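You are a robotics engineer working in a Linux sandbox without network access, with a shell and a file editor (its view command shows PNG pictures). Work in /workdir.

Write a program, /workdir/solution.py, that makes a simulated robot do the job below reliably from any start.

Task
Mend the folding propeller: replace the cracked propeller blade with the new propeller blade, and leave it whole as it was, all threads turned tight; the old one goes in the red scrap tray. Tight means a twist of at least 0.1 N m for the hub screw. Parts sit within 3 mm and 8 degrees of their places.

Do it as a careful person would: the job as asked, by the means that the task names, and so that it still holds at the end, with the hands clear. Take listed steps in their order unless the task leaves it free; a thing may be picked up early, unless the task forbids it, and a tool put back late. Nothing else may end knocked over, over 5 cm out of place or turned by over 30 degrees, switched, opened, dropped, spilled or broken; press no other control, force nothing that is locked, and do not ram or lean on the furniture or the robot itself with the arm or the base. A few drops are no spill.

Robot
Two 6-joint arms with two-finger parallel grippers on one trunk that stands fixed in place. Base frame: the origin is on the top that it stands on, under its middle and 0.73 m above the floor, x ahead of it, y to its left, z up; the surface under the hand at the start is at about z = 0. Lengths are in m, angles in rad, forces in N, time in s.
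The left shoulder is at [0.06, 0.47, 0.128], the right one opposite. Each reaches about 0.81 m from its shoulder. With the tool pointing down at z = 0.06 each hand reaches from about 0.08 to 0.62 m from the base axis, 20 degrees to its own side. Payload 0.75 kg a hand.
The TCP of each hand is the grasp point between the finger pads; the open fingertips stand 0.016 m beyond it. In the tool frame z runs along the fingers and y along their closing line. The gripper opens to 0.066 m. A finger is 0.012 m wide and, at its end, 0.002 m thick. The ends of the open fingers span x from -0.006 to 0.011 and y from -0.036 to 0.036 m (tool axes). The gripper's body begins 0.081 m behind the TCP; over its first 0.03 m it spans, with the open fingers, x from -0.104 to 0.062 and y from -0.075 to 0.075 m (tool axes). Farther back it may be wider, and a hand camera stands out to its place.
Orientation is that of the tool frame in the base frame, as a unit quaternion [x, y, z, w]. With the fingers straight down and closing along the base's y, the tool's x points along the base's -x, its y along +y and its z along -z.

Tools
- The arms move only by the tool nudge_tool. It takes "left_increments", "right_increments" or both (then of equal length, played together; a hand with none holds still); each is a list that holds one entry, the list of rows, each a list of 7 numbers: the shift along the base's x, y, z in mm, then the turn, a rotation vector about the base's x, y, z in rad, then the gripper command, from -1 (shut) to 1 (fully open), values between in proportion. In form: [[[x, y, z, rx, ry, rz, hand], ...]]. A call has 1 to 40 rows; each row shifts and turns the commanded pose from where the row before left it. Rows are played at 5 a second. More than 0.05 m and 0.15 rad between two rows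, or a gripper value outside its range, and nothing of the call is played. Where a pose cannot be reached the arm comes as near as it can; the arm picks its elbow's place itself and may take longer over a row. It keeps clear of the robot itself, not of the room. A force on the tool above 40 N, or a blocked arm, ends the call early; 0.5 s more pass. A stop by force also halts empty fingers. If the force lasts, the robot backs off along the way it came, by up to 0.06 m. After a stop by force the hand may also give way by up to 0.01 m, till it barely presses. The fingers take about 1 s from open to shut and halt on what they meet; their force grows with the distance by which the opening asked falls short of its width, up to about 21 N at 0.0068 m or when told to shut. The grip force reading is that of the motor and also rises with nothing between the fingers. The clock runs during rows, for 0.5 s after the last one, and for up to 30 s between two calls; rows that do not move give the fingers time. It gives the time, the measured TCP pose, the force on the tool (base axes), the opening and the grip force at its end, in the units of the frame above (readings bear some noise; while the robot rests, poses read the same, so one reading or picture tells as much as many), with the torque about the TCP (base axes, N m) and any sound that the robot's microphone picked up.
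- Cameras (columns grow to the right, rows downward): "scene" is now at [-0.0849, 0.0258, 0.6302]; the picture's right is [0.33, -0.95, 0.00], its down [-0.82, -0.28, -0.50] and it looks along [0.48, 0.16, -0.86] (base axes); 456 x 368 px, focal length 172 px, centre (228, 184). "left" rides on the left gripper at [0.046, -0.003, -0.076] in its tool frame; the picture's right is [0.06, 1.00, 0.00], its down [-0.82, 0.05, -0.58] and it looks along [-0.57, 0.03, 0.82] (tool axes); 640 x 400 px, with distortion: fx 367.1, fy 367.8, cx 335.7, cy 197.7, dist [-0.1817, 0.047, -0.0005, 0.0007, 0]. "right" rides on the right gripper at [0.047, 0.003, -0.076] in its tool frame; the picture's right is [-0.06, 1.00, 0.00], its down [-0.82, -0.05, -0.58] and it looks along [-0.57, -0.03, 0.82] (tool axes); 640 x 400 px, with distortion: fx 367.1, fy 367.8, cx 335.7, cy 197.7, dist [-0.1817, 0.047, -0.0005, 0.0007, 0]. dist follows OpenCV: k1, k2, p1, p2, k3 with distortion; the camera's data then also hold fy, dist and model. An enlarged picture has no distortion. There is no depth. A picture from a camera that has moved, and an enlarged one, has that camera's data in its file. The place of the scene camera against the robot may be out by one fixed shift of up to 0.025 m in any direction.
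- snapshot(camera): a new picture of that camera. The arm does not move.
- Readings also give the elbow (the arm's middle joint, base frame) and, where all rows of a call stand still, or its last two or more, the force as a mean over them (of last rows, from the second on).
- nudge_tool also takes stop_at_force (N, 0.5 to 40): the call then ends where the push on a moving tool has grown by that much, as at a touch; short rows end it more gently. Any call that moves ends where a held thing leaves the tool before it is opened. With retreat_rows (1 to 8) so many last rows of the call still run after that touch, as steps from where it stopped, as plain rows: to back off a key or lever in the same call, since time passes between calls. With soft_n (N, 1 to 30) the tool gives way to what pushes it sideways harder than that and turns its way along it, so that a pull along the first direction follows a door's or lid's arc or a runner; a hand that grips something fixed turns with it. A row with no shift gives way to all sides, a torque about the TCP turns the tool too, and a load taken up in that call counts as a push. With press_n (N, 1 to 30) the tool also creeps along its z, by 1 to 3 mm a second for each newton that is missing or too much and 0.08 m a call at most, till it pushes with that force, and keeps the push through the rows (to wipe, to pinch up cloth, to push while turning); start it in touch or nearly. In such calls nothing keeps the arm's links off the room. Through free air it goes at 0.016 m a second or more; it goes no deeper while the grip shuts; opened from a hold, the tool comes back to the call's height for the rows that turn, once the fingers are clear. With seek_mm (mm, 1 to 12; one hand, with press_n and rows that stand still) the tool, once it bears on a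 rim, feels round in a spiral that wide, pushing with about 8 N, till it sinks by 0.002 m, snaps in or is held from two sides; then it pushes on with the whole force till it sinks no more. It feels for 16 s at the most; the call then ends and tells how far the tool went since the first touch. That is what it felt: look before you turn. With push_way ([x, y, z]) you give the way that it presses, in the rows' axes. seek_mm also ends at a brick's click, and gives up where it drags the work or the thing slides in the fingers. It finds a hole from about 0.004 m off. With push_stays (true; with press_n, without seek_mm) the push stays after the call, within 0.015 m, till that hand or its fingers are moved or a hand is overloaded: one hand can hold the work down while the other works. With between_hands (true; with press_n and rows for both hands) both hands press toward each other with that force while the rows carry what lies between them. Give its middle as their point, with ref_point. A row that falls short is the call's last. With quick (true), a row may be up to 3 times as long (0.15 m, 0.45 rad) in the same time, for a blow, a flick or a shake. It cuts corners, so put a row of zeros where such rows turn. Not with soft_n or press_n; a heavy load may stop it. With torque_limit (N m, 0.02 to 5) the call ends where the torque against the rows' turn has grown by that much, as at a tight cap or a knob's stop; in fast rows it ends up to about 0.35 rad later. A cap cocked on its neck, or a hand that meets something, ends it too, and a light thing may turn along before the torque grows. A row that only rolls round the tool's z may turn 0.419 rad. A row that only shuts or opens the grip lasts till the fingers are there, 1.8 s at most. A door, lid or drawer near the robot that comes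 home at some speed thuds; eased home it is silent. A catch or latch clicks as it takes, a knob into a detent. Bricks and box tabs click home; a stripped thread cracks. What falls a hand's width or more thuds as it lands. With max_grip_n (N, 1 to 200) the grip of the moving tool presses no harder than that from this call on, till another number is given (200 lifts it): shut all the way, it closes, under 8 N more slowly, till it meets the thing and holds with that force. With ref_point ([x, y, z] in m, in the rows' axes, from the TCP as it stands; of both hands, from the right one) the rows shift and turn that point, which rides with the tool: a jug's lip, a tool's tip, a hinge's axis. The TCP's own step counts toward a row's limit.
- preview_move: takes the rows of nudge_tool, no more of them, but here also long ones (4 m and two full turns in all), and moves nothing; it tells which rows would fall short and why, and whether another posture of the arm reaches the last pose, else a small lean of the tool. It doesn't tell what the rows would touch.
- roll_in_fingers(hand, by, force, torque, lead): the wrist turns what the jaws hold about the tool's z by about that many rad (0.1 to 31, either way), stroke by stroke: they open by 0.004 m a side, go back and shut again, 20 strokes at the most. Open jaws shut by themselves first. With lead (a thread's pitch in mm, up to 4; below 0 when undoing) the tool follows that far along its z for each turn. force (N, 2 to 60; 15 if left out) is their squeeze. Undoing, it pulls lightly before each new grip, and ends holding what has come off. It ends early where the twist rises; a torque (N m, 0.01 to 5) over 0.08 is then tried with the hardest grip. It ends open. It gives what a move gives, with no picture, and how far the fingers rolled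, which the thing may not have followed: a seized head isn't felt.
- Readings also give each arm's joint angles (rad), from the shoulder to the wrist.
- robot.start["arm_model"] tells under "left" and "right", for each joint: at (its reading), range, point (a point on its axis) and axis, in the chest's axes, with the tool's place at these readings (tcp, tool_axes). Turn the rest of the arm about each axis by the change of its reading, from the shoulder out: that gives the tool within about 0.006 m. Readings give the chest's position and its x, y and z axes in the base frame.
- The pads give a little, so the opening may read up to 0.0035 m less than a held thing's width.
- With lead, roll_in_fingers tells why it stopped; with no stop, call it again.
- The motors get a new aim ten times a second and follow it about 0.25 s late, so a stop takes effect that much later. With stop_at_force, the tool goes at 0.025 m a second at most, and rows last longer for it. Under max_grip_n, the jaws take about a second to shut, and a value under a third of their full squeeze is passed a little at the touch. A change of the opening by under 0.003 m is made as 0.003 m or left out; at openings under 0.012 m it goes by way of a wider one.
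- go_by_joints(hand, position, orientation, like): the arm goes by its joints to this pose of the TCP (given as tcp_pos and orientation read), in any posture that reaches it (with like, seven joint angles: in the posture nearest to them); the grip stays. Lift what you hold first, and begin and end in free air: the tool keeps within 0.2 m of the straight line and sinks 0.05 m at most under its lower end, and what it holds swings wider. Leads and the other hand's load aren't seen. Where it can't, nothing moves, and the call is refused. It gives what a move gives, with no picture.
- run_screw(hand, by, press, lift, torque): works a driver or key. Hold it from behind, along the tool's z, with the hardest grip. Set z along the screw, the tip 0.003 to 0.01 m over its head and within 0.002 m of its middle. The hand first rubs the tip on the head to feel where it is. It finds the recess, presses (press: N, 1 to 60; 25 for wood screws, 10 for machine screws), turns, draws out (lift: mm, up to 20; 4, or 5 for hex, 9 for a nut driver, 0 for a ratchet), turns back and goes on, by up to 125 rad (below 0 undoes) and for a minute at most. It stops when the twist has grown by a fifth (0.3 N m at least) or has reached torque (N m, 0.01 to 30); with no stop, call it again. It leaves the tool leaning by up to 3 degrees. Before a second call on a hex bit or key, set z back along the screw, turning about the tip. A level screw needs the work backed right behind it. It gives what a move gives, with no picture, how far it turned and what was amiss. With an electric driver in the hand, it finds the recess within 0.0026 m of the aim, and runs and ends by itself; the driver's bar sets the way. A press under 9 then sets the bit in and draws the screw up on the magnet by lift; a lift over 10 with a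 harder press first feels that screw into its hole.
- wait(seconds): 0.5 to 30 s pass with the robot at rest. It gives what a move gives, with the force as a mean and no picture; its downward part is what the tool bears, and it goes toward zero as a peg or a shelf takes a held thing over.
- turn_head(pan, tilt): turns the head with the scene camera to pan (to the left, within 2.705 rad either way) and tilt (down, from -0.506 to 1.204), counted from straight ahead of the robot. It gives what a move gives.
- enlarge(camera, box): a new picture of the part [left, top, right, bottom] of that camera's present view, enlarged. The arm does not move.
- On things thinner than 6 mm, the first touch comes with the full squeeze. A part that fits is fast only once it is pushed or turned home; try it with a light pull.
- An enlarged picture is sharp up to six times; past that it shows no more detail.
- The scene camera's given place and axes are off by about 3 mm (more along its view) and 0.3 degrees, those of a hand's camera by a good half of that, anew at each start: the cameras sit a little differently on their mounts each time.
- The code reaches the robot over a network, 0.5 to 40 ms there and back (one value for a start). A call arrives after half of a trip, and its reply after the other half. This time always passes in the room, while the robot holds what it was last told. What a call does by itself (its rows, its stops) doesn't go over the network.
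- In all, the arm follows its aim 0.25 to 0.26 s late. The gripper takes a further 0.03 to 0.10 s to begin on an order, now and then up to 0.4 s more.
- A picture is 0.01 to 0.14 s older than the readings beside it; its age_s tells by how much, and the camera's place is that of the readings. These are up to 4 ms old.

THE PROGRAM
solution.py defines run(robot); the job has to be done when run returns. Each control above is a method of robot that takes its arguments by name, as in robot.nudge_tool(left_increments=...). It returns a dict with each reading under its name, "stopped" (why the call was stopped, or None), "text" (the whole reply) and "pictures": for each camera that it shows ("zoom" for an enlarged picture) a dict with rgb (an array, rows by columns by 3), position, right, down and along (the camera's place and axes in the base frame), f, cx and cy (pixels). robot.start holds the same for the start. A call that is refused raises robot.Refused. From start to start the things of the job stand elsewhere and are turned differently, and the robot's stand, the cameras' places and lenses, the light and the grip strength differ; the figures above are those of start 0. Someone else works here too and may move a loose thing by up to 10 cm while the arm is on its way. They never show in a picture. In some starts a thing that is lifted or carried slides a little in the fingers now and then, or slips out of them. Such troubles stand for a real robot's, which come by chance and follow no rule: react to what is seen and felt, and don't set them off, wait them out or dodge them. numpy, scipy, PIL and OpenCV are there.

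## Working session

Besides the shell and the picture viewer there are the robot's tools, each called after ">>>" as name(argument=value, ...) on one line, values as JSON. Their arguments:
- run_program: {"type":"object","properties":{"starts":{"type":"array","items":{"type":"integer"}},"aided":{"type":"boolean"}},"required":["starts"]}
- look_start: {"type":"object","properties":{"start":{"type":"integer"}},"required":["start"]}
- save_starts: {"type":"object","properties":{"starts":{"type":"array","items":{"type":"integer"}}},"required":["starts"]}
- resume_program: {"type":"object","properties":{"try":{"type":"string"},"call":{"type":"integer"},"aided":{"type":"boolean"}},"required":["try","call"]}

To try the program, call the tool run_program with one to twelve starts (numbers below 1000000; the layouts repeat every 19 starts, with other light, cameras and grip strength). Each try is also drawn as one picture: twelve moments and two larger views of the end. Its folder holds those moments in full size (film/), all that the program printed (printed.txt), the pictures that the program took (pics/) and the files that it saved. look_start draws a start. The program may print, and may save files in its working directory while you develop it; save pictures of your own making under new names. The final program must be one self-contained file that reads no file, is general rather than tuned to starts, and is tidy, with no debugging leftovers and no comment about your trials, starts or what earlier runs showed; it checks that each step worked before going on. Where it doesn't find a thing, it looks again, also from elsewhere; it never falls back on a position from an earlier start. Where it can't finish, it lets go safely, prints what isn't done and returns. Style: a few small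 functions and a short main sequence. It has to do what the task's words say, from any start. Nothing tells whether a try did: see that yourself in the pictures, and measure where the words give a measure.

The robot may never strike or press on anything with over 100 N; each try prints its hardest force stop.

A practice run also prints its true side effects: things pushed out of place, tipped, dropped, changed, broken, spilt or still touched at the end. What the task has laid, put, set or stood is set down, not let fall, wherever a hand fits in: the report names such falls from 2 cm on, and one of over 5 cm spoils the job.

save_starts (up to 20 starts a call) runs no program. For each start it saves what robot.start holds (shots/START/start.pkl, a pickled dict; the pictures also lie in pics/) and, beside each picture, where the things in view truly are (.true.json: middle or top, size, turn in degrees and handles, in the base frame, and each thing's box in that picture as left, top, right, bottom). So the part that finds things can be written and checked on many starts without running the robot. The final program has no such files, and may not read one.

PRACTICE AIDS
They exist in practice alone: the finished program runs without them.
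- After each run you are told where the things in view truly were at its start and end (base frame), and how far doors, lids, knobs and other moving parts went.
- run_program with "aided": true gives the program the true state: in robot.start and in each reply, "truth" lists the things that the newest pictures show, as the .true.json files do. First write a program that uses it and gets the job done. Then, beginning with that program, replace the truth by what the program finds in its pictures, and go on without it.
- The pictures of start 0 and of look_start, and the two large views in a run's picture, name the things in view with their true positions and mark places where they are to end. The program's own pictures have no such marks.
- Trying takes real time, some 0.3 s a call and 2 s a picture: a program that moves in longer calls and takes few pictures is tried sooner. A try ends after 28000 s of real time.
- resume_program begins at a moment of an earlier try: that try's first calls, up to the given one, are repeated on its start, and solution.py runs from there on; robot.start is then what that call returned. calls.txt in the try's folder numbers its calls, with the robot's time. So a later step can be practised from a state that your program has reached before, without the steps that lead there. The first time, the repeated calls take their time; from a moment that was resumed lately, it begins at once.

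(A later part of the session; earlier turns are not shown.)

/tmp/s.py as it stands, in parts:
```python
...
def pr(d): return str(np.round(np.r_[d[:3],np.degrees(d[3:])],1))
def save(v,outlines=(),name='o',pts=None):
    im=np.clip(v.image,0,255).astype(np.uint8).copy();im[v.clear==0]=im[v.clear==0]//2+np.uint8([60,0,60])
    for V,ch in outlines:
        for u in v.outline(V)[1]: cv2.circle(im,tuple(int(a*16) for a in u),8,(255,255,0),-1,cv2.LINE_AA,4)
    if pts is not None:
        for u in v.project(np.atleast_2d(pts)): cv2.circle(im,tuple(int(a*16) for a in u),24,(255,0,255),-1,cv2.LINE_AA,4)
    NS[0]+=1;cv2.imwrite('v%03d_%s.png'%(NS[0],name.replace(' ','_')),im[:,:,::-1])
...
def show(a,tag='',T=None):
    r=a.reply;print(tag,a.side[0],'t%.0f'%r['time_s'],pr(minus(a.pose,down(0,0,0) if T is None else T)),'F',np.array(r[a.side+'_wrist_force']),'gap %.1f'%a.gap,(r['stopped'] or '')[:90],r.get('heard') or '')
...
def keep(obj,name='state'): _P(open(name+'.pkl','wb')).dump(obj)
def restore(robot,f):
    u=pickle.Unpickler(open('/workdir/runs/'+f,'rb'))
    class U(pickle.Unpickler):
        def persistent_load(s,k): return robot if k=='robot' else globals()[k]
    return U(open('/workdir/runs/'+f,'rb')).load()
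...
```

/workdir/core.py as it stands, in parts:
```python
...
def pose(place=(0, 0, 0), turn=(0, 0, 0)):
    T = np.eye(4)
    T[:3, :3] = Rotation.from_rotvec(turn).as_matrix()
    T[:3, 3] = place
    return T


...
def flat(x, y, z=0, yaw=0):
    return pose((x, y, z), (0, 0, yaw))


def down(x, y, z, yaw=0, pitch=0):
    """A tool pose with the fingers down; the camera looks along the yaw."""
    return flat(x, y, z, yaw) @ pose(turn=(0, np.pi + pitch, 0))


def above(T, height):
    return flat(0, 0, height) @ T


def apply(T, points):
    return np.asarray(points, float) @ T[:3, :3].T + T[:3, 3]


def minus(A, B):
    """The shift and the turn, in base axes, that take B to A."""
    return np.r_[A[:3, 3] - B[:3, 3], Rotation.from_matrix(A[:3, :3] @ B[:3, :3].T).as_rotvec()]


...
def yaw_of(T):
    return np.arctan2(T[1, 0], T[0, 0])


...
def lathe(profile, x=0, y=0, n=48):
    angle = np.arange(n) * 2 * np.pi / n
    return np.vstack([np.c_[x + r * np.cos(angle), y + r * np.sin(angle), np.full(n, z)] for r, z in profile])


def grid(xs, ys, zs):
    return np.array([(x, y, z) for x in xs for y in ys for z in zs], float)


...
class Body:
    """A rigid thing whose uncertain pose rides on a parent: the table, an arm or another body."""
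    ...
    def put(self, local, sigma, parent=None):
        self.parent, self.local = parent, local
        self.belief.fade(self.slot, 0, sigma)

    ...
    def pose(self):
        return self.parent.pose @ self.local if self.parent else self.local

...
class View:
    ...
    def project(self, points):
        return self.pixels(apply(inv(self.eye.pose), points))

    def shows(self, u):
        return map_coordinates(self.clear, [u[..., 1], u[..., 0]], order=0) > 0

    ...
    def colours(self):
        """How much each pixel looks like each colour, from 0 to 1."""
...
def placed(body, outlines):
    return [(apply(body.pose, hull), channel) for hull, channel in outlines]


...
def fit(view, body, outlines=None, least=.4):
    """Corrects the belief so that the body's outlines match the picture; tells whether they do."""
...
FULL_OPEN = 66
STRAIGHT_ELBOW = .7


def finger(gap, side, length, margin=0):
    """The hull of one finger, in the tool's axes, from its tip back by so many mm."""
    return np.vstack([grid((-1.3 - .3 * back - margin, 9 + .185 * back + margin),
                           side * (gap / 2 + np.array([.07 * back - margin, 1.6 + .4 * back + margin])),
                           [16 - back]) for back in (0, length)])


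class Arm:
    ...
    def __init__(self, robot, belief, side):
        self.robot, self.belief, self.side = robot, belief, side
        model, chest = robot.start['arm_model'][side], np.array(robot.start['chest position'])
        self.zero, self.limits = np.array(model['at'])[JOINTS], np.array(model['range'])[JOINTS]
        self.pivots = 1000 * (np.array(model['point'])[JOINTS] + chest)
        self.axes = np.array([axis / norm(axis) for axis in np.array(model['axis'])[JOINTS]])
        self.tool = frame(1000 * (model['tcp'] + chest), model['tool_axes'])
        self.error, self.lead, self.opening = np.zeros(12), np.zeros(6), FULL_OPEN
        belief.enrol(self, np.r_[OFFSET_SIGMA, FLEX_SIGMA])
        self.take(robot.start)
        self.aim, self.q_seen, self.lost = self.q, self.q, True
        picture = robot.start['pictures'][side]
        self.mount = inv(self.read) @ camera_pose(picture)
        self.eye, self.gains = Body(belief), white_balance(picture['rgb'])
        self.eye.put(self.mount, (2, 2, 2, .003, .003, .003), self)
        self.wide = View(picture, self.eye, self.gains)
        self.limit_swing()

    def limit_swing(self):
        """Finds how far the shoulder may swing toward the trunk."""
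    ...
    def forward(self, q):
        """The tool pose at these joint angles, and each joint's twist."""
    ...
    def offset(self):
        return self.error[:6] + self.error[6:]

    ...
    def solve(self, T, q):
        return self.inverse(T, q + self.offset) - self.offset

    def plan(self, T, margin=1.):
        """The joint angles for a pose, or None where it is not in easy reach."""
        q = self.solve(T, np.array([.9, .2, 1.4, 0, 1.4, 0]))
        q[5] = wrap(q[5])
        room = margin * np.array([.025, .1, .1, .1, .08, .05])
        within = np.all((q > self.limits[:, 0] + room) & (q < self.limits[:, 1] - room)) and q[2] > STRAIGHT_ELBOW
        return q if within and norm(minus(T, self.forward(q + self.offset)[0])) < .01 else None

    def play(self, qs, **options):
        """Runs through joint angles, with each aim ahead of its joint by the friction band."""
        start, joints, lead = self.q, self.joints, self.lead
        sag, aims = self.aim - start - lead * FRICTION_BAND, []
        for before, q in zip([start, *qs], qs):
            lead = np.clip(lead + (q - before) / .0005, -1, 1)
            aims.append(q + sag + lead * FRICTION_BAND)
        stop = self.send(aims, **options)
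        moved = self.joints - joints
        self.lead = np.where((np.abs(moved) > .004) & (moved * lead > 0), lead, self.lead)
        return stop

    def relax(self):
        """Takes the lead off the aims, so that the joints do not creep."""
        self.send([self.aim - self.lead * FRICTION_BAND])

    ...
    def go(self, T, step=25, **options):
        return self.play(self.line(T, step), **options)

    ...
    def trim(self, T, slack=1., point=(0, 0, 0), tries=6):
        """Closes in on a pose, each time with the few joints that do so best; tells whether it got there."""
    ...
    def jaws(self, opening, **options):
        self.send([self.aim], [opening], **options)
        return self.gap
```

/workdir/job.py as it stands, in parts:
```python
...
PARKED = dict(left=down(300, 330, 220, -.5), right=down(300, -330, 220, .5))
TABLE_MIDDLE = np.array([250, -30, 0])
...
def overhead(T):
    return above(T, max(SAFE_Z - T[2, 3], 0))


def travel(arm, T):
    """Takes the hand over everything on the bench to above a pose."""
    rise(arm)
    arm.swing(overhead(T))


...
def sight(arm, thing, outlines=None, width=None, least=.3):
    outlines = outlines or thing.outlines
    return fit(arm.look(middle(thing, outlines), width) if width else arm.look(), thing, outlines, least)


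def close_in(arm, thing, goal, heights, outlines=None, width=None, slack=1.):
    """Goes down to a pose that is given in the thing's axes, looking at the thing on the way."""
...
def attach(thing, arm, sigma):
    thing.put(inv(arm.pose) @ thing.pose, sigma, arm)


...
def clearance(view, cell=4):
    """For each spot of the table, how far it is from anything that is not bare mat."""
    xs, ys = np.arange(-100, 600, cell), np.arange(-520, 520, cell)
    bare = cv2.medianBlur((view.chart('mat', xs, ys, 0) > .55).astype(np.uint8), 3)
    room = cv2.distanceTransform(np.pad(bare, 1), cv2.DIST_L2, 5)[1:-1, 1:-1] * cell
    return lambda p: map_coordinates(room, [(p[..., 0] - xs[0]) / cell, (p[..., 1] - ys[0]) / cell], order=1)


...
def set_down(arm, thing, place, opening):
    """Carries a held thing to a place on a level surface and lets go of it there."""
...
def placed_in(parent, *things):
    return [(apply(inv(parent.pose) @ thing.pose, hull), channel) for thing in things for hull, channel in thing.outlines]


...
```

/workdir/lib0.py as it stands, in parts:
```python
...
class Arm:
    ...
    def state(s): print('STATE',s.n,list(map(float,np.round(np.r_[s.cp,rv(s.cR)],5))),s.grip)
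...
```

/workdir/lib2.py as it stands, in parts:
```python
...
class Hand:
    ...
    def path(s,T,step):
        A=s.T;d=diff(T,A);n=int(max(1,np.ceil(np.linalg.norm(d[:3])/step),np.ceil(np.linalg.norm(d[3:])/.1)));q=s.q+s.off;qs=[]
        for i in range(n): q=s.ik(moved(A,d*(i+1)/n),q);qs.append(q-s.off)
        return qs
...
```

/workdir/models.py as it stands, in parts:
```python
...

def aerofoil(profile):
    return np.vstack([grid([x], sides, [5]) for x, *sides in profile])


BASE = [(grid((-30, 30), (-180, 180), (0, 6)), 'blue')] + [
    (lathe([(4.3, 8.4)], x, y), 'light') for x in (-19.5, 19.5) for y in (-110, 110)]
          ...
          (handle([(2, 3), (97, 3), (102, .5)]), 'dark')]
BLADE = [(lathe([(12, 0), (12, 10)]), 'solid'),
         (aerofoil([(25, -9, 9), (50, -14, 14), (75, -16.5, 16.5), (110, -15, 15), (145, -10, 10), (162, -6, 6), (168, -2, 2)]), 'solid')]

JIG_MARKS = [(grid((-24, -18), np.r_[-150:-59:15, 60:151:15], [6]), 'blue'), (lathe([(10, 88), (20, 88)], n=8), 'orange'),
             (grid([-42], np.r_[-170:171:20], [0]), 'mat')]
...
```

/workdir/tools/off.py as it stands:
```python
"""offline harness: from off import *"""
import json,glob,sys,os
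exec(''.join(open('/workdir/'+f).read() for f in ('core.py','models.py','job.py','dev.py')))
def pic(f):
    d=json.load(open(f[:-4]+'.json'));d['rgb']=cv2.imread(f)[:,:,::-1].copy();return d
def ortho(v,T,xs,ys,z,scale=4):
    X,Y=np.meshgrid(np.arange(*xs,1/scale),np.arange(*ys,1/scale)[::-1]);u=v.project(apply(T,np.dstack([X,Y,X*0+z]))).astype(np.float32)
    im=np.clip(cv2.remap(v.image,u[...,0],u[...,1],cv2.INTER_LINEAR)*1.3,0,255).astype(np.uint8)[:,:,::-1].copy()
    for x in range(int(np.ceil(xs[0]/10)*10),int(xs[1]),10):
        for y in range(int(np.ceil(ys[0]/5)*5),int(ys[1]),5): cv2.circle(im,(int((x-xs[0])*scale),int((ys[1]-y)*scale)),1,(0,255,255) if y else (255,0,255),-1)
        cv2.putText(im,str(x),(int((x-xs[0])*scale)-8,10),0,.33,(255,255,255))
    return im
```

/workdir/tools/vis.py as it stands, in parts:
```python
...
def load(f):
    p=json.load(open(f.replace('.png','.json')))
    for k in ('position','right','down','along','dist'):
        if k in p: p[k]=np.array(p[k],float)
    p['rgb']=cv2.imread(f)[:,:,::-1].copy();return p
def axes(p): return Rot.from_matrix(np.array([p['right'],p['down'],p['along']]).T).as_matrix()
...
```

View /tmp/m.png

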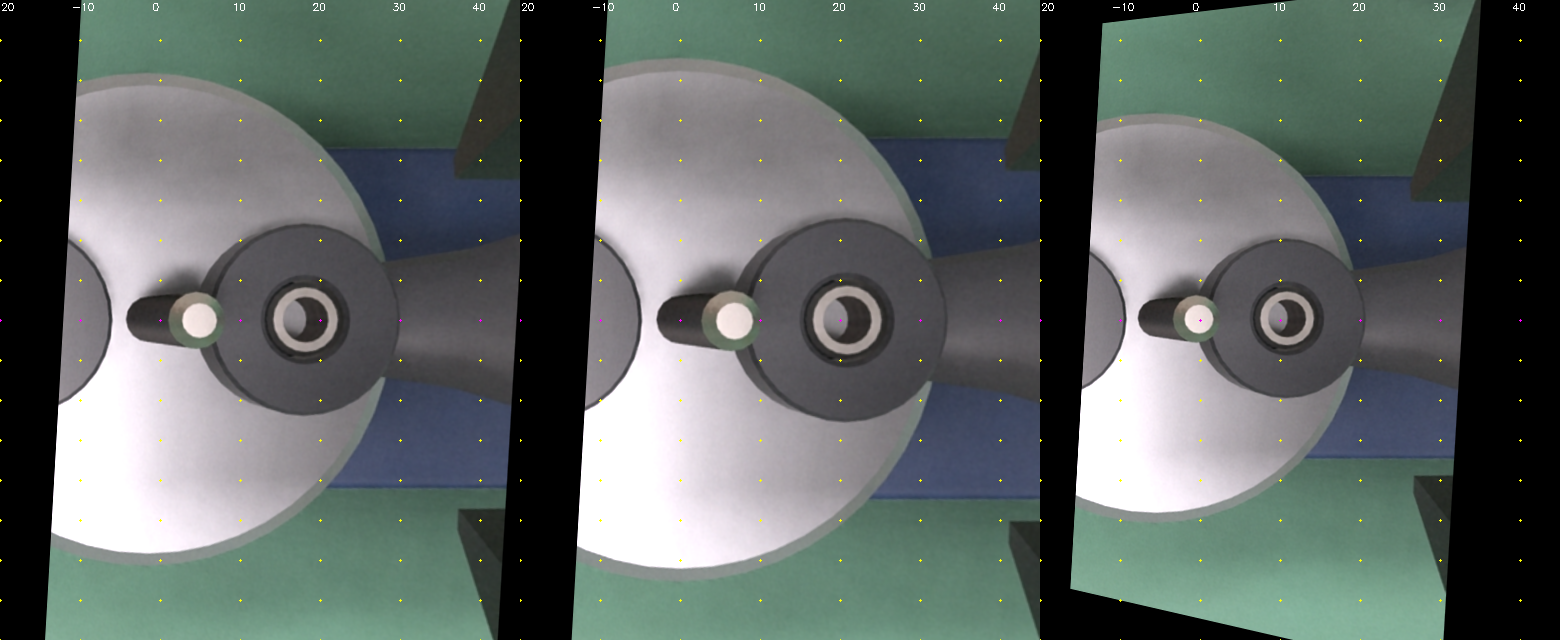

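View /tmp/m2.png

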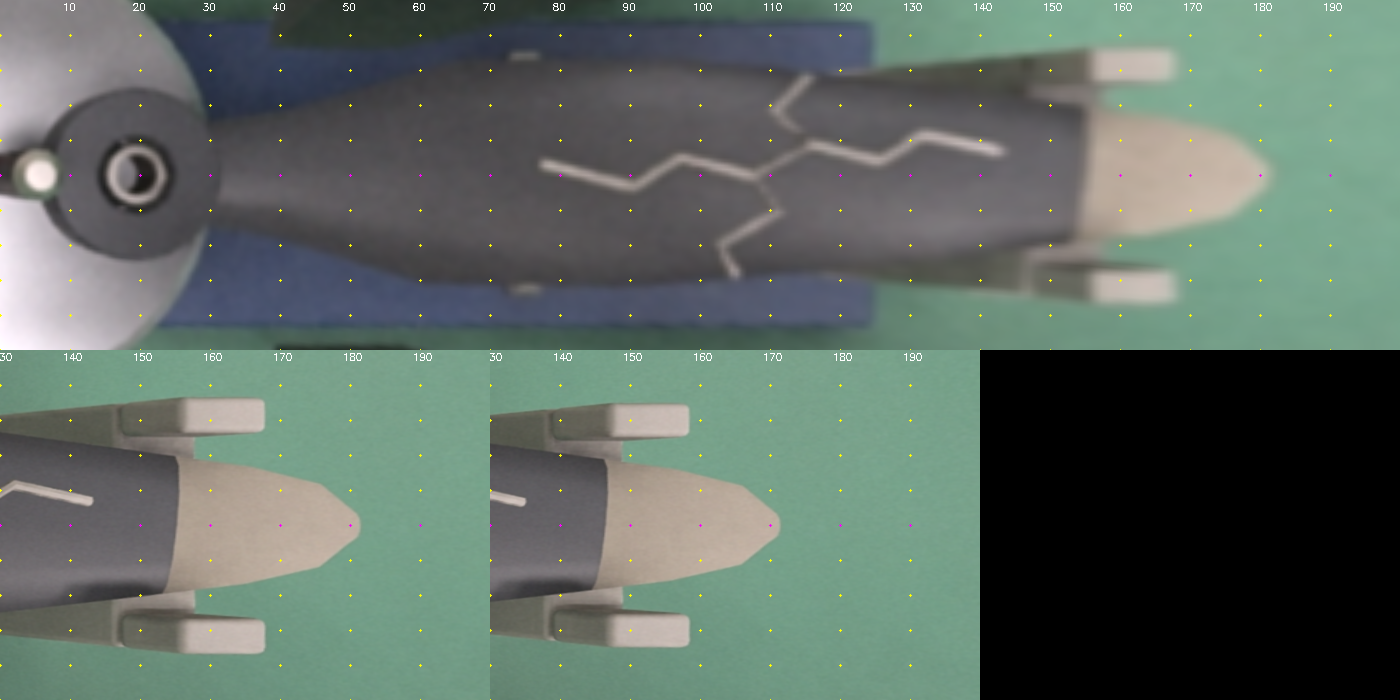

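```bash
cd /workdir && python3 - <<'EOF'
s=open('models.py').read()
a=s.index("def aerofoil");b=s.index("BASE =")
s=s[:a]+'''def aerofoil(profile):
    return np.vstack([grid([x], (-half, half), [z]) for x, half, z in profile])


'''+s[b:]
a=s.index("BLADE = [");b=s.index("JIG_MARKS")
s=s[:a]+'''BLADE = [(lathe([(12, 0), (12, 10)]), 'any'),
         (aerofoil([(33, 12.2, 3.5), (43, 15.2, 3.5), (58, 16.5, 3), (76, 16.3, 3), (104, 14.2, 2.5), (125, 12.2, 2),
                    (150, 8.6, 2), (162, 5.9, 1.5), (168, 1.5, 1.5)]), 'any')]
MOTOR = [(lathe([(32.5, 52), (32.5, 60.5), (31, 62)]), 'any'), (lathe([(3, 62), (3, 98), (2.2, 99)]), 'any')]
PIN = [(lathe([(4, 62), (4, 71.7)], 0, -18), 'any')]
FORK = [(grid((13 * side, 17.5 * side), (-164, -152), (62, 70.5)), 'any') for side in (-1, 1)]
JIG_TOP = np.vstack([lathe([(32.5, 62), (3, 99)], n=12), grid((-17, 17), np.r_[-180:181:20], [72])])

'''+s[b:]
open('models.py','w').write(s)
EOF
cat >> job.py <<'EOF'


# ---------------------------------------------------------------- the blades

def blade_grip(x, yaw=0, pitch=0):
    height = 3 if x == 0 else 1.2
    return down(x, 0, height + 7 * abs(np.sin(pitch)), yaw, pitch) @ pose((0, 0, -16))


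RING_GRIP, BLADE_GAP = blade_grip(0), 46
BLADE_GRIPS = [blade_grip(x, flip + skew, pitch)
               for x, skews in ((0, (0, .4, -.4)), (66, [0]), (100, [0]), (125, [0]))
               for pitch in (0, .25, -.25, .5, -.5) for skew in skews for flip in (0, np.pi)]


def hand_hits(T, points):
    x, y, z = apply(inv(T), points).T
    body = (z < -75) & (x > -110) & (x < 70) & (np.abs(y) < 82)
    camera = (z < -55) & (x > 15) & (x < 75) & (np.abs(y) < 30)
    fingers = (z < 16) & (np.abs(x - 3) < 17 - .3 * z) & (np.abs(y) < BLADE_GAP / 2 + 12 - .4 * z)
    return np.any(body | camera | fingers)


def can_take(bench, arm, T, margin=1.):
    return not hand_hits(T, apply(bench.jig.pose, JIG_TOP)) and all(
        arm.plan(there, margin) is not None for there in (T, above(T, 110)))


def relay_spots(bench, room):
    """Bare places for a blade, the best first, where the right arm can hold it by the ring and the left can too."""
    yaws = np.radians(np.arange(-180, 180, 15))
    spots = np.array([flat(x, y, 0, yaw) for x in range(160, 330, 10) for y in range(-100, 90, 10) for yaw in yaws])
    axis = np.stack([spots[:, :3, 3] + x * spots[:, :3, 0] for x in range(0, 169, 21)])
    margin = (room(axis) - np.r_[[18], [14], [8] * 4, [4], [0], [-4]][:, None]).min(0)
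    reach = np.max([norm(axis[0, :, :2] - arm.pivots[0, :2], axis=1) for arm in (bench.left, bench.right)], axis=0)
    merit = np.minimum(margin, 30) - .15 * np.abs(reach - 505)
    for i in np.argsort(-merit):
        T = spots[i] @ RING_GRIP
        if margin[i] > 14 and reach[i] < 570 and can_take(bench, bench.right, T, 1.5) and can_take(bench, bench.left, T, 1.5):
            yield spots[i]


def tray_spots(bench):
    """Where a blade lies well inside the tray, on its near side."""
    tray = bench.tray.pose
    near = -np.sign(tray[0, 1]) * 5
    return [tray @ flat(0, near, 4, turn) @ pose((-78, 0, 0)) for turn in (0, np.pi)]


def choose_grip(bench, arms, source, targets):
    for margin in (2, 1):
        for grip in BLADE_GRIPS:
            for arm in arms:
                if can_take(bench, arm, source @ grip, margin):
                    for target in targets:
                        if can_take(bench, arm, target @ grip, margin):
                            return arm, grip, target
    return None
EOF
cat > tools/plan.py <<'EOF'
from off import *
import time,itertools
L=pickle.load(open('/workdir/layouts.pkl','rb'))
b=restore(None,'065_start10/state.pkl')
for a in (b.left,b.right): a.error[:]=0
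def seg(p,c,yaw,l,w):
    d=p[...,:2]-np.array(c);c_,s_=np.cos(yaw),np.sin(yaw);u=d[...,0]*c_+d[...,1]*s_;v=-d[...,0]*s_+d[...,1]*c_
    return np.hypot(np.maximum(abs(u)-l/2,0),np.maximum(abs(v)-w/2,0))
def desc(g):
    tip=apply(g,(0,0,16));i=[k for k,G in enumerate(BLADE_GRIPS) if G is g][0];return 'x%.0f #%d'%(tip[0],i)
for s,l in enumerate(L):
    t0=time.time();hub=np.array(l['hub'])*1e3;f=lambda n:(np.array(l[n][:2])*1e3,np.radians(l[n][2]))
    b.jig.local=flat(*hub);b.tray.parent=None;b.tray.local=flat(*f('tray')[0],0,f('tray')[1])
    new=flat(*f('new')[0],0,f('new')[1])@pose((-78,0,0))
    room0=lambda p:np.min([seg(p,hub,0,64,372),seg(p,*f('drv'),204,34),seg(p,*f('tray'),230,75),seg(p,(0,0),0,80,80)],0)
    room=lambda p:np.minimum(room0(p),seg(p,*f('new'),180,33))
    o=[]
    for r in (room,room0):
        sp=next(relay_spots(b,r),None)
        o.append(None if sp is None else (sp[:2,3].astype(int).tolist(),int(round(np.degrees(yaw_of(sp))))))
        if sp is not None:
            c=choose_grip(b,[b.left],sp,tray_spots(b)) if r is room else choose_grip(b,[b.left,b.right],new,[sp])
            o.append(c and c[0].side[0]+' '+desc(c[1]))
    print(s,hub,o,'direct',can_take(b,b.right,new@RING_GRIP),'%.1fs'%(time.time()-t0))
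EOF
cd tools && python3 plan.py
```

```text
0 [305.   0.] [([220, -10], -90), 'l x0 #0', ([220, -10], -90), 'r x125 #56'] direct False 1.0s
1 [355. -50.] [([220, -10], -75), 'l x0 #0', ([220, -10], -150), 'l x0 #0'] direct False 0.3s
2 [355. -50.] [([220, -10], -75), 'l x0 #0', ([220, -10], -135), 'l x0 #0'] direct False 0.3s
3 [255. -50.] [None, None] direct False 1.3s
4 [ 355. -150.] [([220, 10], 75), 'l x0 #0', ([220, 10], 120), None] direct False 1.7s
5 [305. -50.] [([220, -10], -90), 'l x0 #0', ([220, -10], -90), None] direct False 1.8s
6 [305. -50.] [([220, 10], -150), 'l x0 #0', ([220, 10], 150), 'l x0 #0'] direct False 0.3s
7 [355. -50.] [([220, -10], -120), 'l x0 #0', ([220, -10], 90), 'l x0 #0'] direct False 0.3s
8 [355. -50.] [([200, -30], -150), 'l x0 #9', ([220, -10], -120), 'r x0 #18'] direct False 0.6sTraceback (most recent call last):
  File "/workdir/tools/plan.py", line 12, in <module>
    t0=time.time();hub=np.array(l['hub'])*1e3;f=lambda n:(np.array(l[n][:2])*1e3,np.radians(l[n][2]))
                                ~^^^^^^^
KeyError: 'hub'
```

```bash
cd /workdir/tools && cat > /tmp/a.py <<'EOF'
import sys;sys.path.insert(0,'/workdir/tools')
from off import *
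b=restore(None,'065_start10/state.pkl')
for a in (b.left,b.right):
    a.error[:]=0
    print(a.pivots,a.axes,a.limits,apply(inv(a.tool),a.pivots[3:]),sep='\n')
    for q3 in (.3,.5,.6,.7,.85,1.2,2,2.4):
        q=np.array([1.,0,q3,0,1.4,0]);T=a.forward(q)[0];w=apply(T,apply(inv(a.tool),a.pivots[4]));d=w-a.pivots[0];print(q3,norm(w-a.pivots[1]*[0,0,1]-a.pivots[0]*[1,1,0]).round(),np.arctan2(d[1],d[0]).round(3),end='; ')
    print()
R=b.right
for z in (92,110,130,145,155):
    q=R.solve(down(305,19.5,z,-np.pi/2),np.array([.9,.2,1.4,0,1.4,0]));print(z,q)
EOF
python3 /tmp/a.py
```

```text
[[ 60.  470.   80.1]
 [ 60.  470.  128.1]
 [199.7 268.9 311.4]
 [300.7 123.5 404.5]
 [351.2  50.9 451.1]
 [350.1  52.4 346.3]]
[[ 0.     0.    -1.   ]
 [ 0.821  0.571  0.   ]
 [ 0.821  0.571  0.   ]
 [-0.505  0.727 -0.466]
 [ 0.821  0.57  -0.   ]
 [ 0.01  -0.014  1.   ]]
[[-3.054  1.344]
 [-1.815  1.222]
 [ 0.035  3.107]
 [-3.054  3.054]
 [-1.833  2.199]
 [-3.054  3.054]]
[[  50.249   71.771 -151.617]
 [  -0.088    0.05  -199.73 ]
 [   0.009    0.054  -94.913]]
0.3 605.0 -1.0; 0.5 599.0 -1.0; 0.6 594.0 -1.0; 0.7 587.0 -1.0; 0.85 574.0 -1.0; 1.2 531.0 -1.0; 2 376.0 -1.0; 2.4 274.0 -1.0; 
[[  60.  -470.    80.1]
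 [  60.  -470.   128.1]
 [ 108.  -413.2  424.8]
 [ 236.5 -261.1  443.6]
 [ 300.7 -185.   453.1]
 [ 299.9 -186.1  348.3]]
[[ 0.     0.     1.   ]
 [-0.764  0.645  0.   ]
 [-0.764  0.645  0.   ]
 [ 0.642  0.761  0.094]
 [-0.764  0.645 -0.001]
 [-0.008 -0.011 -1.   ]]
[[-3.054  1.346]
 [-1.815  1.222]
 [ 0.035  3.107]
 [-3.054  3.054]
 [-1.833  2.199]
 [-3.054  3.054]]
[[  64.422  -75.759 -189.028]
 [  -0.026   -0.041 -199.817]
 [   0.001   -0.018  -95.008]]
0.3 605.0 1.0; 0.5 599.0 1.0; 0.6 594.0 1.0; 0.7 587.0 1.0; 0.85 574.0 1.0; 1.2 531.0 1.0; 2 376.0 1.0; 2.4 274.0 1.0; 
92 [1.107 0.748 0.876 0.    1.517 2.677]
110 [1.107 0.745 0.82  0.    1.575 2.677]
130 [1.107 0.75  0.745 0.    1.646 2.677]
145 [1.107 0.761 0.675 0.    1.705 2.677]
155 [1.107 0.772 0.62  0.    1.749 2.677]
```

```bash
cd /workdir && python3 - <<'EOF'
s=open('core.py').read()
s=s.replace("""        room = margin * np.array([.025, .1, .1, .1, .08, .05])
        within = np.all((q > self.limits[:, 0] + room) & (q < self.limits[:, 1] - room)) and q[2] > STRAIGHT_ELBOW
""","""        room = margin * JOINT_MARGIN
        within = np.all((q > self.limits[:, 0] + room) & (q < self.limits[:, 1] - room))
""")
s=s.replace("STRAIGHT_ELBOW = .7\n","JOINT_MARGIN = np.array([.02, .1, .2, .1, .08, .05])\nSTRAIGHT_ELBOW, WRIST = .45, np.array([0, 0, -200, 1])\n")
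s=s.replace("        self.limit_swing()\n","        self.limits[2, 0] = STRAIGHT_ELBOW\n        self.limit_swing()\n")
s=s.replace("    def play(self, qs","""    def may_reach(self, poses):
        \"\"\"A quick first check of many poses, by the place of the wrist.\"\"\"
        x, y, z = ((poses @ WRIST)[:, :3] - self.pivots[1]).T
        swing = np.arctan2(y, x) * self.axes[0, 2] - self.offset[0]
        return (swing < self.limits[0, 1] - JOINT_MARGIN[0]) & (norm([x, y, z], axis=0) < 580)

    def play(self, qs""")
open('core.py','w').write(s)
s=open('job.py').read()
s=s[:s.index("def blade_grip(")]+'''def blade_grip(x, yaw=0, pitch=0):
    height = 3 if x == 0 else 1.2
    return down(x, 0, height + 7 * abs(np.sin(pitch)), yaw, pitch) @ pose((0, 0, -16))


RING_GRIP = blade_grip(0)
BLADE_GRIPS = [blade_grip(x, flip + skew, pitch)
               for x, skews in ((0, (0, .35, -.35)), (66, [0]), (100, [0]), (125, [0]))
               for pitch in (0, .25, -.25, .45, -.45) for skew in skews for flip in (0, np.pi)]


def hand_hits(T, points):
    x, y, z = apply(inv(T), points).T
    body = (z < -75) & (x > -110) & (x < 70) & (np.abs(y) < 82)
    camera = (z < -55) & (x > 15) & (x < 75) & (np.abs(y) < 30)
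    fingers = (z < 16) & (np.abs(x - 3) < 17 - .3 * z) & (np.abs(y) < 32 - .4 * z)
    return np.any(body | camera | fingers)


def workable(bench, arm, places, grip, margin=1.5):
    """Those places of a thing at which the arm can come down with this grip."""
    jig_top = apply(bench.jig.pose, JIG_TOP)
    for place in places[arm.may_reach(places @ grip)]:
        T = place @ grip
        if not hand_hits(T, jig_top) and arm.plan(T, margin) is not None and arm.plan(overhead(T), .5) is not None:
            yield place


def relay_spots(bench, room):
    """Bare places for a blade, the best first, where the right arm may take it by the ring."""
    yaws = np.radians(np.arange(-180, 180, 15))
    spots = np.array([flat(x, y, 0, yaw) for x in range(140, 340, 8) for y in range(-140, 100, 12) for yaw in yaws])
    spots = spots[bench.right.may_reach(spots @ RING_GRIP)]
    axis = np.stack([spots[:, :3, 3] + x * spots[:, :3, 0] for x in range(0, 169, 21)])
    margin = (room(axis) - np.c_[[22, 14, 16, 16, 16, 16, 14, 10, 4]]).min(0)
    merit = np.minimum(margin, 25) - .15 * norm(axis[0] - (235, 0, 0), axis=1)
    return spots[[i for i in np.argsort(-merit) if margin[i] > 8]]


def tray_spots(bench):
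    """Where a blade lies well inside the tray, on its near side."""
    tray = bench.tray.pose
    near = -np.sign(tray[0, 1]) * 4
    return np.array([tray @ flat(0, near, 4, turn) @ pose((-78, 0, 0)) for turn in (0, np.pi)])


def choose_grip(bench, arms, sources, targets, ring_arm=None):
    """An arm, a grip and a target such that the grip works at a source and there, as the ring arm's does too."""
    for margin in (2, 1):
        for grip in BLADE_GRIPS:
            for arm in arms:
                if any(True for _ in workable(bench, arm, sources, grip, margin)):
                    for target in workable(bench, arm, targets, grip, margin):
                        if not ring_arm or list(workable(bench, ring_arm, target[None], RING_GRIP, margin)):
                            return arm, grip, target
    return None
'''
open('job.py','w').write(s)
s=open('tools/plan.py').read()
s=s[:s.index("    o=[]")].replace("hub=np.array(l['hub'])","hub=np.array(l.get('hub',(.255,-.05)))").replace("a.error[:]=0","a.error[:]=0;a.limits[2,0]=.45")+'''    d=lambda c:c and (c[0].side[0],desc(c[1]),c[2][:2,3].astype(int).tolist(),int(round(np.degrees(yaw_of(c[2])))))
    o=[d(choose_grip(b,[b.left],tray_spots(b),relay_spots(b,room),b.right)),d(choose_grip(b,[b.left,b.right],new[None],relay_spots(b,room0),b.right))]
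    print(s,hub,o,'direct new',len(list(workable(b,b.right,new[None],RING_GRIP))),'tray',len(list(workable(b,b.right,tray_spots(b),RING_GRIP))),'%.1fs'%(time.time()-t0))
'''
open('tools/plan.py','w').write(s)
EOF
cd tools && python3 plan.py
```

```text
0 [305.   0.] [('l', 'x0 #0', [220, -8], 90), ('r', 'x125 #56', [220, 4], -90)] direct new 0 tray 0 0.3s
1 [355. -50.] [('l', 'x0 #0', [236, 4], -75), ('l', 'x0 #0', [236, 4], -135)] direct new 0 tray 0 0.2s
2 [355. -50.] [('l', 'x0 #0', [236, 4], -135), ('l', 'x0 #0', [236, 4], 75)] direct new 0 tray 0 0.3s
3 [255. -50.] [('l', 'x0 #0', [180, 4], 150), ('l', 'x0 #0', [180, 4], 135)] direct new 0 tray 1 3.3s
4 [ 355. -150.] [('l', 'x0 #0', [236, 4], 60), ('r', 'x0 #18', [236, 4], -90)] direct new 0 tray 0 0.3s
5 [305. -50.] [('l', 'x0 #0', [220, 4], -90), ('l', 'x100 #46', [220, 4], 105)] direct new 0 tray 0 0.2s
6 [305. -50.] [('l', 'x0 #0', [220, 4], -150), ('l', 'x0 #0', [220, 4], -150)] direct new 0 tray 0 0.2s
7 [355. -50.] [('l', 'x0 #0', [236, -8], -135), ('l', 'x0 #0', [236, 4], 75)] direct new 0 tray 0 0.3s
8 [355. -50.] [('l', 'x0 #0', [212, -32], -165), ('l', 'x0 #8', [236, 4], -135)] direct new 0 tray 0 0.3s
9 [255. -50.] [('l', 'x0 #0', [332, 4], 0), ('l', 'x0 #15', [332, 4], 0)] direct new 0 tray 0 0.4s
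10 [ 305. -100.] [('l', 'x0 #0', [220, 4], -90), ('l', 'x0 #0', [220, 4], 135)] direct new 0 tray 0 0.3s
11 [355. -50.] [('l', 'x0 #0', [236, 16], -165), ('l', 'x0 #6', [236, 16], 90)] direct new 0 tray 0 0.2s
12 [305. -50.] [('l', 'x0 #0', [220, 4], -90), ('l', 'x0 #0', [220, 4], 120)] direct new 0 tray 0 0.3s
13 [ 355. -100.] [('l', 'x0 #0', [236, 4], -75), ('l', 'x0 #0', [236, 4], 150)] direct new 0 tray 0 0.3s
14 [ 355. -100.] [('l', 'x0 #0', [236, 4], -90), ('l', 'x0 #18', [236, 4], 105)] direct new 0 tray 0 0.3s
15 [ 305. -100.] [('l', 'x0 #0', [220, 4], 90), ('l', 'x0 #23', [196, 4], -75)] direct new 0 tray 0 0.3s
16 [355. -50.] [('l', 'x0 #8', [252, -32], -165), ('l', 'x0 #0', [236, 4], 90)] direct new 1 tray 0 1.2s
17 [ 305. -100.] [('l', 'x0 #0', [220, 4], -135), ('l', 'x0 #7', [204, 4], 90)] direct new 0 tray 0 0.3s
18 [ 305. -100.] [('l', 'x0 #0', [220, 4], 135), ('l', 'x0 #0', [220, 4], -90)] direct new 0 tray 0 0.3s
```

```bash
cd /workdir && tail -1 runs/065_start10/calls.txt && cat >> job.py <<'EOF'


def toned(outlines, channel):
    return [(hull, channel) for hull, _ in outlines]


def agrees(view, thing):
    """Whether the colours in a picture are those of the thing, as far as they show."""
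    for points, colour in thing.marks:
        u = view.project(apply(thing.pose, points))
        u = u[view.shows(u)]
        if len(u) > 2 and map_coordinates(view.colours[colour], [u[:, 1], u[:, 0]], order=1).mean() < .6:
            return False
    return True


def pick_blade(arm, blade, grip):
    arm.opening = FULL_OPEN
    travel(arm, blade.pose @ grip)
    for height in (None, 60):
        if height:
            arm.go(above(blade.pose @ grip, height))
        view = arm.look()
        print('agrees', fit(view, blade, toned(BLADE, 'solid'), .25), agrees(view, blade))
    arm.opening = 36 if abs(apply(grip, (0, 0, 16))[0]) < 1 else 44
    arm.go(above(blade.pose @ grip, 22))
    fit(arm.look(), blade, toned(BLADE, 'solid'), .25)
    fit(arm.look(apply(blade.pose @ grip, (0, 0, 14)), 80), blade, toned(BLADE, 'solid'), .25)
    arm.go(above(blade.pose @ grip, 6))
    arm.trim(above(blade.pose @ grip, 5), 1.3, tries=3)
    arm.go(blade.pose @ grip, 2)
    show(arm, 'at', blade.pose @ grip)
    arm.jaws(0)
    show(arm, 'shut', blade.pose @ grip)
    attach(blade, arm, (1, 1.5, .7, .02, .015, .04))
    arm.go(above(arm.pose, 30), 6)
    return sight(arm, blade)


def mount(bench, thing, seat, entry, look):
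    """Lowers a held part over its peg, which it meets so many mm above its seat."""
    arm = bench.right
    hand = lambda height: above(bench.jig.pose @ seat, height) @ inv(thing.local)
    height = lambda: (inv(bench.jig.pose @ seat) @ thing.pose)[2, 3]
    travel(arm, hand(0))
    arm.go(hand(entry + 25))
    look()
    for attempt in range(5):
        arm.go(hand(entry + 7))
        look()
        arm.trim(hand(entry + 3), .7, thing.local[:3, 3])
        show(arm, 'trimmed', hand(entry + 3))
        arm.go(hand(entry - 6), 2)
        show(arm, 'in', hand(0))
        if height() < entry - 3:
            break
    else:
        return False
    arm.go(hand(-1.5), 3)
    show(arm, 'seated', hand(0))
    return height() < 2.5
EOF
cat > e.py <<'EOF'
def st(robot,name='hub screw',cam='right'):
    return [(np.round(np.array(a['centre'])*1e3).astype(int).tolist(),int(a['yaw']),a['tilt']) for a in robot.snapshot(camera=cam).get('truth',[]) if name in a['name']]
def run(robot):
    b=restore(robot,'065_start10/state.pkl');R=b.right;L=b.left;J=b.jig;old=b.old;new=b.new
    for a in (L,R): a.limits[2,0]=.45
    old.outlines=new.outlines=BLADE
    SEAT=flat(0,-18,62,-np.pi/2);old.put(SEAT,(.2,.2,.2,.005,.005,.015),J)
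    bare=lambda:MOTOR+[(h+(0,18,62),'dark') for h,_ in BLADE[:1]]
    R.go(above(R.pose,10));R.swing(PARKED['right']);room=clearance(b.head.look(TABLE_MIDDLE,900))
    for p in ((230,130),(300,170)):
        d=J.pose[:2,3]-p;travel(L,down(*p,170,np.arctan2(d[1],d[0])));sight(L,J,BASE+MOTOR)
    sight(L,b.tray);travel(L,PARKED['left'])
    _,lg,spot=choose_grip(b,[L],tray_spots(b),relay_spots(b,room),R);print('spot',pr(minus(spot,np.eye(4))))
    R.opening=36;travel(R,old.pose@RING_GRIP)
    print(close_in(R,old,RING_GRIP,(50,22),placed_in(old,Body(b.belief))+toned(BLADE[:1],'dark')+[(apply(inv(SEAT),h),c) for h,c in bare()],90))
    R.jaws(0);show(R,'shut',old.pose@RING_GRIP);attach(old,R,(.7,.7,.7,.02,.015,.03));R.go(above(R.pose,22),3);show(R,'up');print(st(robot,'cracked'))
    R.go(above(R.pose,25));sight(R,old);save(R.look(apply(old.pose,(0,0,5)),80),placed(old,BLADE)+placed(J,PIN+MOTOR));save(b.head.look(apply(old.pose,(80,0,0)),260))
    set_down(R,old,spot,36);print(st(robot,'cracked'));travel(R,PARKED['right'])
    g=blade_grip(66,np.pi);print(pick_blade(L,old,g),st(robot,'cracked','left'))
    t=next(workable(b,L,tray_spots(b),g));travel(L,t@g);sight(L,b.tray);t=next(workable(b,L,tray_spots(b),g));set_down(L,old,t,44);print(st(robot,'cracked','left'))
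    arm,g,spot=choose_grip(b,[L,R],new.pose[None],relay_spots(b,room),R)
    print(pick_blade(arm,new,g));set_down(arm,new,spot,36);travel(arm,PARKED[arm.side])
    print(pick_blade(R,new,RING_GRIP),st(robot,'er blade'))
    def look():
        v=R.look(apply(new.pose,(0,0,0)),100);fit(v,new,BLADE[:1],.2);v=R.look(apply(new.pose,(-8,0,-5)),100,[apply(R.pose,finger(R.gap,s,72,.7)) for s in(-1,1)]+[h for h,_ in placed(new,BLADE)]);fit(v,J,bare(),.2)
        v=R.look(apply(new.pose,(140,0,0)),100);fit(v,new,BLADE[1:],.2);fit(v,J,FORK,.2)
    print(mount(b,new,SEAT,10,look));R.relax();R.jaws(36);R.go(above(R.pose,40));print(st(robot,'er blade'));save(R.look());keep(b)
EOF
./mk; python3 -c "import solution"
```

```text
178 394.6 s enlarge
```

>>> resume_program(try="065_start10", call=178, aided=true)

```text
start 10: the program crashed; ended at 449 s after 39 calls; force stops 0; side effects: none; picture: runs/066_start10/film.png
truly, at the start (base frame, m): propeller blade middle [0.305, -0.004, 0.067], turned 90.0 degrees; propeller blade middle [0.228, 0.184, 0.005], turned 71.0 degrees; hub plate middle [0.305, -0.1, 0.08], turned -90.0 degrees; spinner cap middle [0.305, -0.1, 0.094], turned -90.0 degrees; cracked propeller blade middle [0.305, -0.196, 0.067], turned -90.0 degrees; scrap top [0.42, 0.12, 0.004], turned -90.0 degrees; red scrap tray middle [0.42, 0.12, 0.011], turned -90.0 degrees; screw block middle [0.4, -0.156, 0.004], turned -108.0 degrees; cross screwdriver middle [0.143, -0.237, 0.015], turned 109.0 degrees; propeller leaflet middle [0.583, -0.066, 0.133], turned -89.0 degrees; camera lens middle [0.41, 0.355, 0.015], turned -90.0 degrees; lens cap middle [0.225, 0.355, 0.006], turned -90.0 degrees; gimbal yoke middle [0.57, -0.43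, 0.033], turned -92.0 degrees
truly, at the end (base frame, m): propeller blade middle [0.305, -0.004, 0.067], turned 90.0 degrees; propeller blade middle [0.228, 0.184, 0.005], turned 71.0 degrees; hub plate middle [0.416, -0.447, 0.008], turned -90.0 degrees; hub screw middle [0.416, -0.429, 0.008], turned 56.0 degrees; hub screw middle [0.416, -0.465, 0.008], turned 50.0 degrees; spinner cap middle [0.415, -0.347, 0.018], turned -90.0 degrees; cracked propeller blade middle [0.151, -0.032, 0.005], turned -151.0 degrees; scrap top [0.42, 0.12, 0.004], turned -90.0 degrees; lens cap middle [0.225, 0.355, 0.006], turned -90.0 degrees; camera lens middle [0.41, 0.355, 0.015], turned -90.0 degrees; large silver thumb nut middle [0.225, 0.43, 0.007], turned -90.0 degrees; survey camera middle [0.41, 0.465, 0.022], turned -90.0 degrees; cross screwdriver middle [0.143, -0.237, 0.015], turned 109.0 degrees; pan motor middle [0.225, 0.505, 0.01], turned -90.0 degrees; screw block middle [0.4, -0.156, 0.004], turned -108.0 degrees; red scrap tray middle [0.42, 0.12, 0.011], turned -90.0 degrees
  fit1 jig True 114 247 rel [-1.6 -9.9  0.1  0.4  0.4  1.8] at [ 309.3 -102.2   -0.    -0.    -0.1    0.2]
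  fit2 jig True 124 227 rel [-0.7  0.6 -1.5  0.1 -0.1 -0.2] at [ 309.3 -102.4   -0.    -0.    -0.1    0.3]
  fit3 scrap tray True 78 109 rel [ 2.8 -2.   2.8 -0.3 -0.6 -0. ] at [426.  119.2  -0.3   0.    0.   90.8]
spot [ 228.    4.    0.   -0.   -0. -150.]
  fit4 cracked blade True 271 371 rel [-1.   0.2 -0.5  0.  -0.2 -0.1] at [ 309.5 -120.1   62.3    0.1    0.   -89.7]
  fit5 cracked blade True 248 362 rel [ 0.1 -0.1 -0.1  0.  -0.  -0.1] at [ 309.5 -120.1   62.3    0.1    0.   -89.7]
True
shut r t420 [ 1.8 -2.  -1.  -0.3  0.1 -0.2] F [-0.3 -1.4  3.5] gap 23.1  
up r t422 [ 310.6 -120.3  100.5   -0.3    0.   -89.8] F [ 0.5  0.5 -7.6] gap 23.1  
[([304, -195, 87], -91, 0)]
  fit6 cracked blade True 69 129 rel [ 1.1  0.2  0.2  0.1 -0.2  0. ] at [ 307.6 -119.7  108.8    0.1    0.3  -89.6]
[([151, -32, 5], -151, 0)]
Traceback (most recent call last):
  File "solution.py", line 1027, in run
    g=blade_grip(66,np.pi);print(pick_blade(L,old,g),st(robot,'cracked','left'))
                                 ~~~~~~~~~~^^^^^^^^^
  File "solution.py", line 924, in pick_blade
    travel(arm, blade.pose @ grip)
    ~~~~~~^^^^^^^^^^^^^^^^^^^^^^^^
  File "solution.py", line 690, in travel
    arm.swing(overhead(T))
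    ~~~~~~~~~^^^^^^^^^^^^^
  File "solution.py", line 554, in swing
    raise Failure(f'the {self.side} arm cannot reach {T[:3, 3].round()}')
<run_path>.Failure: the left arm cannot reach [170. -28. 155.]
```

```bash
cd /workdir; cut -c1-150 runs/066_start10/printed.txt | head -40
```

```text
  fit1 jig True 114 247 rel [-1.6 -9.9  0.1  0.4  0.4  1.8] at [ 309.3 -102.2   -0.    -0.    -0.1    0.2]
  fit2 jig True 124 227 rel [-0.7  0.6 -1.5  0.1 -0.1 -0.2] at [ 309.3 -102.4   -0.    -0.    -0.1    0.3]
  fit3 scrap tray True 78 109 rel [ 2.8 -2.   2.8 -0.3 -0.6 -0. ] at [426.  119.2  -0.3   0.    0.   90.8]
spot [ 228.    4.    0.   -0.   -0. -150.]
  fit4 cracked blade True 271 371 rel [-1.   0.2 -0.5  0.  -0.2 -0.1] at [ 309.5 -120.1   62.3    0.1    0.   -89.7]
  fit5 cracked blade True 248 362 rel [ 0.1 -0.1 -0.1  0.  -0.  -0.1] at [ 309.5 -120.1   62.3    0.1    0.   -89.7]
True
shut r t420 [ 1.8 -2.  -1.  -0.3  0.1 -0.2] F [-0.3 -1.4  3.5] gap 23.1  
up r t422 [ 310.6 -120.3  100.5   -0.3    0.   -89.8] F [ 0.5  0.5 -7.6] gap 23.1  
[([304, -195, 87], -91, 0)]
  fit6 cracked blade True 69 129 rel [ 1.1  0.2  0.2  0.1 -0.2  0. ] at [ 307.6 -119.7  108.8    0.1    0.3  -89.6]
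[([151, -32, 5], -151, 0)]
Traceback (most recent call last):
  File "solution.py", line 1027, in run
    g=blade_grip(66,np.pi);print(pick_blade(L,old,g),st(robot,'cracked','left'))
                                 ~~~~~~~~~~^^^^^^^^^
  File "solution.py", line 924, in pick_blade
    travel(arm, blade.pose @ grip)
    ~~~~~~^^^^^^^^^^^^^^^^^^^^^^^^
  File "solution.py", line 690, in travel
    arm.swing(overhead(T))
    ~~~~~~~~~^^^^^^^^^^^^^
  File "solution.py", line 554, in swing
    raise Failure(f'the {self.side} arm cannot reach {T[:3, 3].round()}')
<run_path>.Failure: the left arm cannot reach [170. -28. 155.]
```

```bash
cd /workdir && python3 - <<'EOF'
s=open('e.py').read()
s=s.replace("    _,lg,spot=choose_grip(","    ALL=BLADE_GRIPS[:];BLADE_GRIPS[:]=ALL[30:32]\n    _,lg,spot=choose_grip(")
s=s.replace("g=blade_grip(66,np.pi);print","g=lg;BLADE_GRIPS[:]=ALL;print")
open('e.py','w').write(s)
s=open('dev.py').read()
s+='''
import builtins
_log=open('log.txt','w') if __name__!='solution' and 'OFF' not in globals() else None
def print(*a,**k):
    builtins.print(*a,**k,file=_log or sys.stdout,flush=True)
'''
open('dev.py','w').write(s)
s=open('tools/off.py').read()
s=s.replace("exec(","OFF=1\nexec(")
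open('tools/off.py','w').write(s)
EOF
./mk; python3 -c "import solution"
```

```text
(no output)
```

>>> resume_program(try="065_start10", call=178, aided=true)

```text
start 10: the program ran to its end; ended at 587 s after 171 calls; force stops 0; side effects: none; picture: runs/067_start10/film.png
truly, at the start (base frame, m): propeller blade middle [0.305, -0.004, 0.067], turned 90.0 degrees; propeller blade middle [0.228, 0.184, 0.005], turned 71.0 degrees; hub plate middle [0.305, -0.1, 0.08], turned -90.0 degrees; spinner cap middle [0.305, -0.1, 0.094], turned -90.0 degrees; cracked propeller blade middle [0.305, -0.196, 0.067], turned -90.0 degrees; scrap top [0.42, 0.12, 0.004], turned -90.0 degrees; red scrap tray middle [0.42, 0.12, 0.011], turned -90.0 degrees; screw block middle [0.4, -0.156, 0.004], turned -108.0 degrees; cross screwdriver middle [0.143, -0.237, 0.015], turned 109.0 degrees; propeller leaflet middle [0.583, -0.066, 0.133], turned -89.0 degrees; camera lens middle [0.41, 0.355, 0.015], turned -90.0 degrees; lens cap middle [0.225, 0.355, 0.006], turned -90.0 degrees; gimbal yoke middle [0.57, -0.43, 0.033], turned -92.0 degrees
truly, at the end (base frame, m): propeller blade middle [0.305, -0.004, 0.067], turned 90.0 degrees; propeller blade middle [0.291, -0.194, 0.067], turned -78.0 degrees; hub plate middle [0.416, -0.447, 0.008], turned -90.0 degrees; hub screw middle [0.416, -0.429, 0.008], turned 56.0 degrees; hub screw middle [0.416, -0.465, 0.008], turned 50.0 degrees; spinner cap middle [0.415, -0.347, 0.018], turned -90.0 degrees; cracked propeller blade middle [0.177, 0.079, 0.005], turned 134.0 degrees; scrap top [0.419, 0.12, 0.004], turned -90.0 degrees; screw block middle [0.4, -0.156, 0.004], turned -108.0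 degrees; lens cap middle [0.225, 0.355, 0.006], turned -90.0 degrees; cross screwdriver middle [0.143, -0.237, 0.015], turned 109.0 degrees; camera lens middle [0.41, 0.355, 0.015], turned -90.0 degrees; large silver thumb nut middle [0.225, 0.43, 0.007], turned -90.0 degrees; survey camera middle [0.41, 0.465, 0.022], turned -90.0 degrees; propeller leaflet middle [0.583, -0.066, 0.133], turned -89.0 degrees; pan motor middle [0.225, 0.505, 0.01], turned -90.0 degrees
```

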